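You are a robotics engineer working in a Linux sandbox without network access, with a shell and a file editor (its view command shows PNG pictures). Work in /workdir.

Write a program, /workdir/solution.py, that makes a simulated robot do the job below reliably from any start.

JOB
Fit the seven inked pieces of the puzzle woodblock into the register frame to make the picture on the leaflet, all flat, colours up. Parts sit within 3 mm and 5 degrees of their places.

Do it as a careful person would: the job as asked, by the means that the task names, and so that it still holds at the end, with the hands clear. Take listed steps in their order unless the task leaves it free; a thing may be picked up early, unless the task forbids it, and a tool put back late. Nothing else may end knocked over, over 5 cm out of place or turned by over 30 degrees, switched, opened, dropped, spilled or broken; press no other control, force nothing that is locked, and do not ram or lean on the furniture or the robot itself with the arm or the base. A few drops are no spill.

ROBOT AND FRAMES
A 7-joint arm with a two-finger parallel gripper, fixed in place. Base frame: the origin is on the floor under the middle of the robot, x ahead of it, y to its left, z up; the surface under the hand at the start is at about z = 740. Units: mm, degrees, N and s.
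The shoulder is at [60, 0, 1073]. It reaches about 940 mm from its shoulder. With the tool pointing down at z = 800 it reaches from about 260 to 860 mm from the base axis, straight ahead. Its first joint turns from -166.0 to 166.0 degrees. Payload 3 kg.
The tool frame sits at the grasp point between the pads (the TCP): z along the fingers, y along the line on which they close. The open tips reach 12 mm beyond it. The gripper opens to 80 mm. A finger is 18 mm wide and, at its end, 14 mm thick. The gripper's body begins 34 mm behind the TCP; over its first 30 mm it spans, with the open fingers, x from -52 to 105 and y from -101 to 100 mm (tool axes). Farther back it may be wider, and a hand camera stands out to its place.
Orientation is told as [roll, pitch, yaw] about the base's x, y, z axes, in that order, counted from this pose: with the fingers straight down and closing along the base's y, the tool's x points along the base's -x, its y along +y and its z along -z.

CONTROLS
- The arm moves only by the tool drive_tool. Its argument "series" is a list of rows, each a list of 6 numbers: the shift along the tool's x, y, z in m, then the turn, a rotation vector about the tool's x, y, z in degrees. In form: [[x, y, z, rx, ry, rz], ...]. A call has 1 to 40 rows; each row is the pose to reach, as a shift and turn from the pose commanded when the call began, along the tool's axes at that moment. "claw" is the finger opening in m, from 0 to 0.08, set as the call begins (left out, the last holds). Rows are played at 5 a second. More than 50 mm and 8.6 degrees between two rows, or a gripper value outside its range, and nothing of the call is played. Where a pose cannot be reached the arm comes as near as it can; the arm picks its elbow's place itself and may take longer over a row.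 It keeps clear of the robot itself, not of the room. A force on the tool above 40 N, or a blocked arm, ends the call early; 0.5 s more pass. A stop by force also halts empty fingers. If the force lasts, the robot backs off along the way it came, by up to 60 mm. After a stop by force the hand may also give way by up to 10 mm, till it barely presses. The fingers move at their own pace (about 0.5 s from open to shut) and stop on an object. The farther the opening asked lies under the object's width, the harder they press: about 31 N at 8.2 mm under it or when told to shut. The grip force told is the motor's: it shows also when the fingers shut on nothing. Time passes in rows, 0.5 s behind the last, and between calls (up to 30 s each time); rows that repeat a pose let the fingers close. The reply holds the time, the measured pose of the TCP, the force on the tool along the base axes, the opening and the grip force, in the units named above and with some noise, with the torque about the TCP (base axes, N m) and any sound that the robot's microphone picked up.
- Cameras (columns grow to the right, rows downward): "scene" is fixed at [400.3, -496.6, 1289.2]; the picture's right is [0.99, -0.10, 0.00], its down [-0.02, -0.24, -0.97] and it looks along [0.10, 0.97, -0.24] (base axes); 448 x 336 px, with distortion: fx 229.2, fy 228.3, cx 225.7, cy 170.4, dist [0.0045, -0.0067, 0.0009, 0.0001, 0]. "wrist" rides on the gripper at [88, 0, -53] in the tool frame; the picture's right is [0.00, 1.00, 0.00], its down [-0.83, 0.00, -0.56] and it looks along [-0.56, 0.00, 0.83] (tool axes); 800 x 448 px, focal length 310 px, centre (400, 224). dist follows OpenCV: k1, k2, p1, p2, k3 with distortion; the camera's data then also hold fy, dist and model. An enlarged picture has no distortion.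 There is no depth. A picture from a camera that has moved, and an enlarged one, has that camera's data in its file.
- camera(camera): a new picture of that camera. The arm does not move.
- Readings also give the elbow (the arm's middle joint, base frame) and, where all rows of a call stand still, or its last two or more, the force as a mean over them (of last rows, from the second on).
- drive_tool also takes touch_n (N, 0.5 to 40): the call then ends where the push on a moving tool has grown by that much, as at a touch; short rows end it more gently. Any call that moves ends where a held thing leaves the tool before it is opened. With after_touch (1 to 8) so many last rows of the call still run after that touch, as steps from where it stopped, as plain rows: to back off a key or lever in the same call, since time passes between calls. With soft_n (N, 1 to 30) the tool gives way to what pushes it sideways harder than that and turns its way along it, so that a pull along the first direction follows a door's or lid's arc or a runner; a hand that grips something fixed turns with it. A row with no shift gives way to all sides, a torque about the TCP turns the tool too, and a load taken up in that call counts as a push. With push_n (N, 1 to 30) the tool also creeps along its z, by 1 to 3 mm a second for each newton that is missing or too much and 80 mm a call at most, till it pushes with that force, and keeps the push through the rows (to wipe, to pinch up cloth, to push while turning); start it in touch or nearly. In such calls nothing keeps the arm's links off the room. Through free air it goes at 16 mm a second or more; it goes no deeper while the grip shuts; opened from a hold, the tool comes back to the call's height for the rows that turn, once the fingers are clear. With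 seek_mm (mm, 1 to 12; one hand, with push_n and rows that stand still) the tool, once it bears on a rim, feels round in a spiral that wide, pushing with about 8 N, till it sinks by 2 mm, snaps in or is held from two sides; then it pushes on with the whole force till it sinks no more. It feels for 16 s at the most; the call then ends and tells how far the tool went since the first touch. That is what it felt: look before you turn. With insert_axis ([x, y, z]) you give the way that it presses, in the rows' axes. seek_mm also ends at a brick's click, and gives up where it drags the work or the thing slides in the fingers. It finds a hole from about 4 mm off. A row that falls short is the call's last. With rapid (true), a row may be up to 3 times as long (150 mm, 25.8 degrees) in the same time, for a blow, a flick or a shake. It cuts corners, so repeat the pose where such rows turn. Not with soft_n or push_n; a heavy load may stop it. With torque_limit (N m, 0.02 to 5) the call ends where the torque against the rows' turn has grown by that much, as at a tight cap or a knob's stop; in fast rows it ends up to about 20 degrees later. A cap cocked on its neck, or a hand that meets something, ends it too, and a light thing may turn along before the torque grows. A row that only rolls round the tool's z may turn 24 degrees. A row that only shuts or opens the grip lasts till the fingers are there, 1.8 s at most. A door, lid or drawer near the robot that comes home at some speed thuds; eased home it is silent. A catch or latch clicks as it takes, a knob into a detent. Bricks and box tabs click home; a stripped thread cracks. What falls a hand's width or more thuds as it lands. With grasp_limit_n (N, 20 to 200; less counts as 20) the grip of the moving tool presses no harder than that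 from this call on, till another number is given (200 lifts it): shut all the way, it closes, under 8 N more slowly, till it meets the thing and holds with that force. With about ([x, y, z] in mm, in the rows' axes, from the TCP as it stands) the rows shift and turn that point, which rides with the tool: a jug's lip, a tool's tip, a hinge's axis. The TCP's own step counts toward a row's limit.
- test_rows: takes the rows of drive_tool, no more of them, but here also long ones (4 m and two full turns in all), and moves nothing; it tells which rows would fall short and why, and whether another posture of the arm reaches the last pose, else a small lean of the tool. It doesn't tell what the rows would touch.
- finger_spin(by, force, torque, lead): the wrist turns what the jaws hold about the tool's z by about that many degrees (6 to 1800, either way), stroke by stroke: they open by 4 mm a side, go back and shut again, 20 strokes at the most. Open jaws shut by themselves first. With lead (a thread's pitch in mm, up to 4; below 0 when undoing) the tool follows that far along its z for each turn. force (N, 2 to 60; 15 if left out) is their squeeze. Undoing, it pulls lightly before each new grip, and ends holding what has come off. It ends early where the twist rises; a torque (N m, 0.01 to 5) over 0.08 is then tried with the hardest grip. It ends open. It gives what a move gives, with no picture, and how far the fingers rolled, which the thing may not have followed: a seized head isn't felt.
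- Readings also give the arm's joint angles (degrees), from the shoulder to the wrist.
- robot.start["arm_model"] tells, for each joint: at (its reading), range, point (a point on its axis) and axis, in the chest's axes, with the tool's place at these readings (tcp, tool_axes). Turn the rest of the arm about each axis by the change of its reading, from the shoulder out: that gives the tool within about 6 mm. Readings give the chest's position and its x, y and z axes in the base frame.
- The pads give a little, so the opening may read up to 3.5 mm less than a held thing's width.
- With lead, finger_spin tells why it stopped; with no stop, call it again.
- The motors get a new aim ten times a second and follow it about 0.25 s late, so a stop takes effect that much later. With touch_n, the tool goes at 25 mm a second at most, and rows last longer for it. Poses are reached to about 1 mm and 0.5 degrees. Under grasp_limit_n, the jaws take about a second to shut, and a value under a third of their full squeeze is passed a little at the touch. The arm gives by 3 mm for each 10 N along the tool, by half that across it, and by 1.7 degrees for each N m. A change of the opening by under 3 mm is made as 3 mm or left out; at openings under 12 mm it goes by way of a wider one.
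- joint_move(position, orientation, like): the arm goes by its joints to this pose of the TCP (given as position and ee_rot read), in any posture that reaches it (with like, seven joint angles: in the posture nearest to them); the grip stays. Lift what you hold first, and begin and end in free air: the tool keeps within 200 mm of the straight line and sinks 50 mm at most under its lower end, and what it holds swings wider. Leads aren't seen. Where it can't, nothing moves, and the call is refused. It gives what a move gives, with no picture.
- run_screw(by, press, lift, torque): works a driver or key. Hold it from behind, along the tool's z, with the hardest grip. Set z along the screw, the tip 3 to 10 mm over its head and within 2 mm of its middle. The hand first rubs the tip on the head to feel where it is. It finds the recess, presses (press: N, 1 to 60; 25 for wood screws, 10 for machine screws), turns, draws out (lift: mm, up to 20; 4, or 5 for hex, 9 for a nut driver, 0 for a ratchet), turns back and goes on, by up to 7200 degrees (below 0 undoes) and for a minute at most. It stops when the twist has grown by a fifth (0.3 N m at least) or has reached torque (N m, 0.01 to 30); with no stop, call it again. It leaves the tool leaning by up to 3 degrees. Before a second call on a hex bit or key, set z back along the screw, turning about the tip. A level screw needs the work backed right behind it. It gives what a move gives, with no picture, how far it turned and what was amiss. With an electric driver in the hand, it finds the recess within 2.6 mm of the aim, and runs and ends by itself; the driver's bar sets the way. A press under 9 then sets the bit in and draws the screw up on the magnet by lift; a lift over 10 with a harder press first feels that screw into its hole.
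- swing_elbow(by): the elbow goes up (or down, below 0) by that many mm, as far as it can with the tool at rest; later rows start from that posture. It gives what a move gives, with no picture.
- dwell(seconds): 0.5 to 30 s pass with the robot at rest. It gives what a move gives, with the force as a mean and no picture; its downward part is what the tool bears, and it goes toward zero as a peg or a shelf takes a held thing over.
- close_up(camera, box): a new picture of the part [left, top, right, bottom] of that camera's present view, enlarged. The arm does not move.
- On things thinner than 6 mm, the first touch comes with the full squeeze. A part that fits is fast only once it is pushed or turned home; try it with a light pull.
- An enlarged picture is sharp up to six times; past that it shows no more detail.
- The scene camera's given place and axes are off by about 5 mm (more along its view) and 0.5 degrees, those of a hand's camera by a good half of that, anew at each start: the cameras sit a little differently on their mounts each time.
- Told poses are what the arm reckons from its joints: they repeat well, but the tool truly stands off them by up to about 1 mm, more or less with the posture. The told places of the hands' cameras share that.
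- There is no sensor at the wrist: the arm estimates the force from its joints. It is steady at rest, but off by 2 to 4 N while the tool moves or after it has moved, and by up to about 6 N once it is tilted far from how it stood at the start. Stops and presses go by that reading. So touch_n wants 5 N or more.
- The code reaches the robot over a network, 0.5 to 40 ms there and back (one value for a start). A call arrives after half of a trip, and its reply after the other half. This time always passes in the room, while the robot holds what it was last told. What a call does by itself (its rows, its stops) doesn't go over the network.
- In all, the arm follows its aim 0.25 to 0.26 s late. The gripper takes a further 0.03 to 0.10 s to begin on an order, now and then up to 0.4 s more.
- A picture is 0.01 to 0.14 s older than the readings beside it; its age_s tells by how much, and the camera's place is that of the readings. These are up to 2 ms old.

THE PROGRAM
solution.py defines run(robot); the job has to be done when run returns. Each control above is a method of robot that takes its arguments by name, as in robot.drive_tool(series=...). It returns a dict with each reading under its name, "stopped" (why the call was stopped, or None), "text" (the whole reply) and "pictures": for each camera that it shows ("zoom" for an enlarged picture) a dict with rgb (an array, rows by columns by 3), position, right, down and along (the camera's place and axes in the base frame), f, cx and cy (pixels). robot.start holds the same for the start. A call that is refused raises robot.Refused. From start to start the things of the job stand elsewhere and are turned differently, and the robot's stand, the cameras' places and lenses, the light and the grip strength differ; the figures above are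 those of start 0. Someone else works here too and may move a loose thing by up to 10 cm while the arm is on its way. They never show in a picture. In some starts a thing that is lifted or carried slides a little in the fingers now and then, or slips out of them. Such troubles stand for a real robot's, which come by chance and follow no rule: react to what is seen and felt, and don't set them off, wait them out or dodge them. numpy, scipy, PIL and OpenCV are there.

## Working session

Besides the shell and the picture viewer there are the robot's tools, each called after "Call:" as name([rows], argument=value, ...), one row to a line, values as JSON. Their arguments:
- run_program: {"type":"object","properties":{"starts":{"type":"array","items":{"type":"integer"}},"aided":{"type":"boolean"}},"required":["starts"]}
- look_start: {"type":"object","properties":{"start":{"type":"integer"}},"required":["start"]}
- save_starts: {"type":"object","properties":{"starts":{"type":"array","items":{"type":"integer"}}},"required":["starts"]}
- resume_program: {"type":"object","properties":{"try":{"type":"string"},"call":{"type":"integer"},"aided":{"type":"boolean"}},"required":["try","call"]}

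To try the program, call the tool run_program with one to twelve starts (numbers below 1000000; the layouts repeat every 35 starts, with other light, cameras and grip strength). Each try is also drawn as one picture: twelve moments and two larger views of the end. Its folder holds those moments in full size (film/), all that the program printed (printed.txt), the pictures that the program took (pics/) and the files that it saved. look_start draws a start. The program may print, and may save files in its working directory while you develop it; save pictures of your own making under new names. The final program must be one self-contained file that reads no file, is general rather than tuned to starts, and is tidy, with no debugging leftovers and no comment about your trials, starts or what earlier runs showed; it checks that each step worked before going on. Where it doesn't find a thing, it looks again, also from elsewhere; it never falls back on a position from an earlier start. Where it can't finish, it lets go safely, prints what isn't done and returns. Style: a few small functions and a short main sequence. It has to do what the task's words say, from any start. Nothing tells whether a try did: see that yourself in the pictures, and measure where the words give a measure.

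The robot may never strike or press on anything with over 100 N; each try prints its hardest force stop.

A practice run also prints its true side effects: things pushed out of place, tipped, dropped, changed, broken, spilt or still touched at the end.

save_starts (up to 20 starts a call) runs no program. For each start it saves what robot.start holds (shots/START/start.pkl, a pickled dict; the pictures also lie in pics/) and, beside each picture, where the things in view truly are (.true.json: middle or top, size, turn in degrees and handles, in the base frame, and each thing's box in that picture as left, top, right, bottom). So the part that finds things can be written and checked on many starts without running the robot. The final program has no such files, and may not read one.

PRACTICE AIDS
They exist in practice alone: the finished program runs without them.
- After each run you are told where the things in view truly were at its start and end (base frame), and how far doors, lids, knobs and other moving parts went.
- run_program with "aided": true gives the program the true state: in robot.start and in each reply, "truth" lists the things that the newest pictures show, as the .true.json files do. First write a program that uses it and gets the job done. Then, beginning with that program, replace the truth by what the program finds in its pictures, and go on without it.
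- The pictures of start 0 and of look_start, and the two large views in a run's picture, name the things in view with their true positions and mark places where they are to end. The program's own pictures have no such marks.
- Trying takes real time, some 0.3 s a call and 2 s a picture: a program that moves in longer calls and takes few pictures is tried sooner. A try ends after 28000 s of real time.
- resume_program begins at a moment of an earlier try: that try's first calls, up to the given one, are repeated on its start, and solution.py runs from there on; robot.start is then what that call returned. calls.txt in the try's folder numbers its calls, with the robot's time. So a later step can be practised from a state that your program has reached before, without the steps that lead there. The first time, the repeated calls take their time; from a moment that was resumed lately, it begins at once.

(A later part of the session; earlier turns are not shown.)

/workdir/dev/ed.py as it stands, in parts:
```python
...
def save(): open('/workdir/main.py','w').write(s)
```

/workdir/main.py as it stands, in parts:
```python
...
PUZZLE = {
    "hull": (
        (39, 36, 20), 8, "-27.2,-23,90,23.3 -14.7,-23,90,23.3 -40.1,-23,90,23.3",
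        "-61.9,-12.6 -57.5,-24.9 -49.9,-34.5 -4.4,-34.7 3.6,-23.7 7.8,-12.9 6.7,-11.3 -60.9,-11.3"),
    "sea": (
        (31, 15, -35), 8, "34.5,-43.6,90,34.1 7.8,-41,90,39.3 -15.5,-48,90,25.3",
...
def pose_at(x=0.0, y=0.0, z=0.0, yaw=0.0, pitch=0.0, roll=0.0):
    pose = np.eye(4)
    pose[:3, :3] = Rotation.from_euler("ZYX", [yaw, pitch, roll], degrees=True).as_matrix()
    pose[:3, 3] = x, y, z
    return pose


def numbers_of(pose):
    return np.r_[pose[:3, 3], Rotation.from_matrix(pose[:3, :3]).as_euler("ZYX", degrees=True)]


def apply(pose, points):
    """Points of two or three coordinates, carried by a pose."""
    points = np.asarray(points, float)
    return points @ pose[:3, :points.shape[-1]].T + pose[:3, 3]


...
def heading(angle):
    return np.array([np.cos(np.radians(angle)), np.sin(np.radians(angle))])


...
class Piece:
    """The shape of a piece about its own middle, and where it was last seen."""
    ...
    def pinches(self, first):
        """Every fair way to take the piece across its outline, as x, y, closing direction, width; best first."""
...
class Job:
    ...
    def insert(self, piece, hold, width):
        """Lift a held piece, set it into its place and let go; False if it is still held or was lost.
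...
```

View /workdir/dev/v.png

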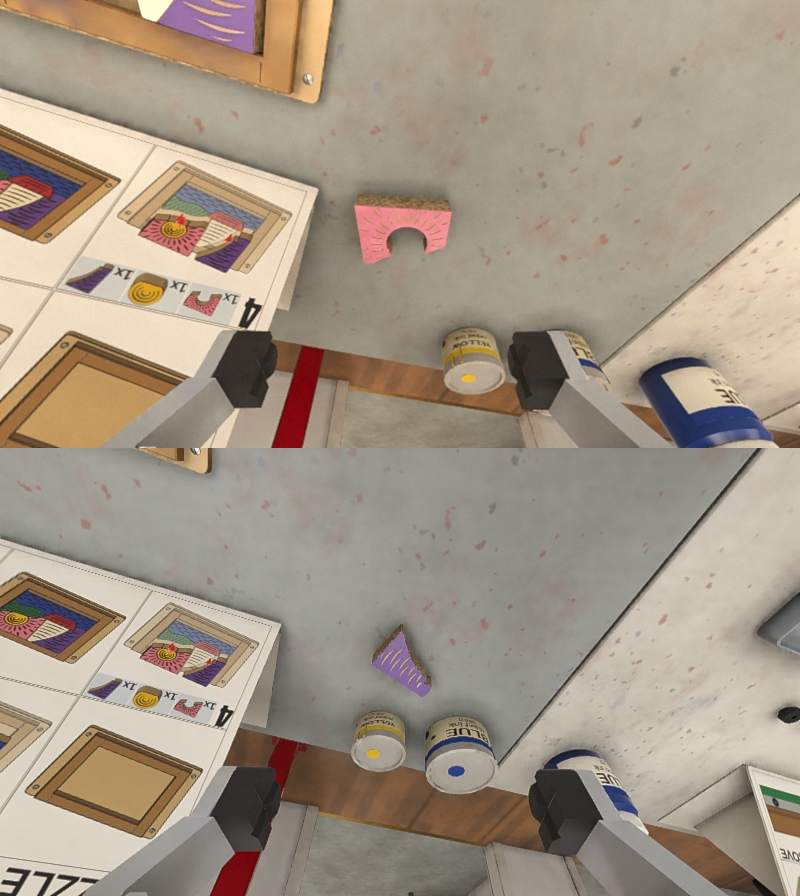

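```bash
cd /workdir && cat > /tmp/a.py <<'E'
import sys; sys.path.insert(0,'/workdir/dev')
from t4 import *
tiles=[]
for n in PUZZLE:
    p=Piece(n); im=np.full((300,400 if n=='sea' else 260,3),255,np.uint8); c=np.array([im.shape[1]/2,150]); k=2.2
    f=lambda q:np.int32((np.array(q)[...,:2]*[k,-k]+c)*16)
    cv2.polylines(im,[f(p.outline)],True,(0,0,0),1,cv2.LINE_AA,4)
    for x,y,d,w in p.pinches(0):
        along,across=p.edge@heading(d),p.edge@heading(d+90); m=np.array([x,y])@heading(d+90)
        s=np.ptp(along[abs(across-m)<10])-np.ptp(along[abs(across-m)<5])
        col=(0,160,0) if s<.8 else (240,160,0) if s<1.6 else (255,0,0)
        if n in('sea',) and s>.8: continue
        cv2.polylines(im,[f([np.array([x,y])+heading(d)*w/2*t for t in(-1,1)])],False,col,1,cv2.LINE_AA,4)
    if n=='cloud':
        P=pose_at(436,778,763.1,163); H=np.linalg.inv(P)@pose_at(416.9,749.8,761.14,237.83,15); print(numbers_of(H))
        for sgn in(-1,1): cv2.polylines(im,[f(apply(H,[(-9,sgn*29),(9,sgn*29),(9,sgn*43),(-9,sgn*43)]))],True,(0,0,255),1,cv2.LINE_AA,4)
    tiles.append(im)
a=np.hstack(tiles[:3]); b=np.hstack(tiles[3:]); a=np.pad(a,((0,0),(0,b.shape[1]-a.shape[1]),(0,0)),constant_values=255)
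Image.fromarray(np.vstack([a,b])).save('/workdir/dev/v.png')
E
cd /tmp && python3 a.py
```

```text
[10.02053877 32.55209368 -1.96       74.83       15.         -0.        ]
```

View /workdir/dev/v.png

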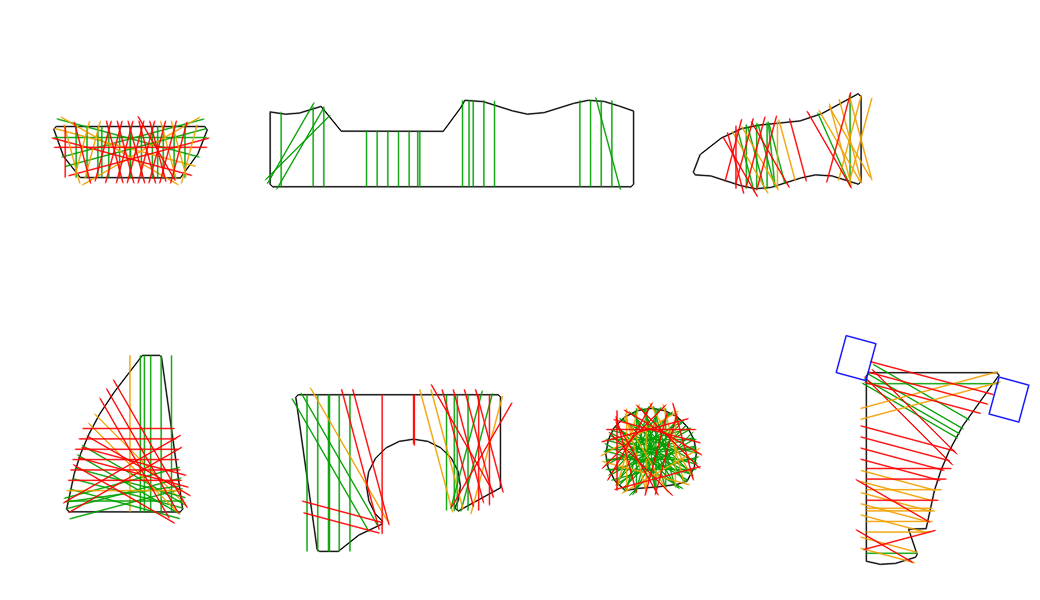

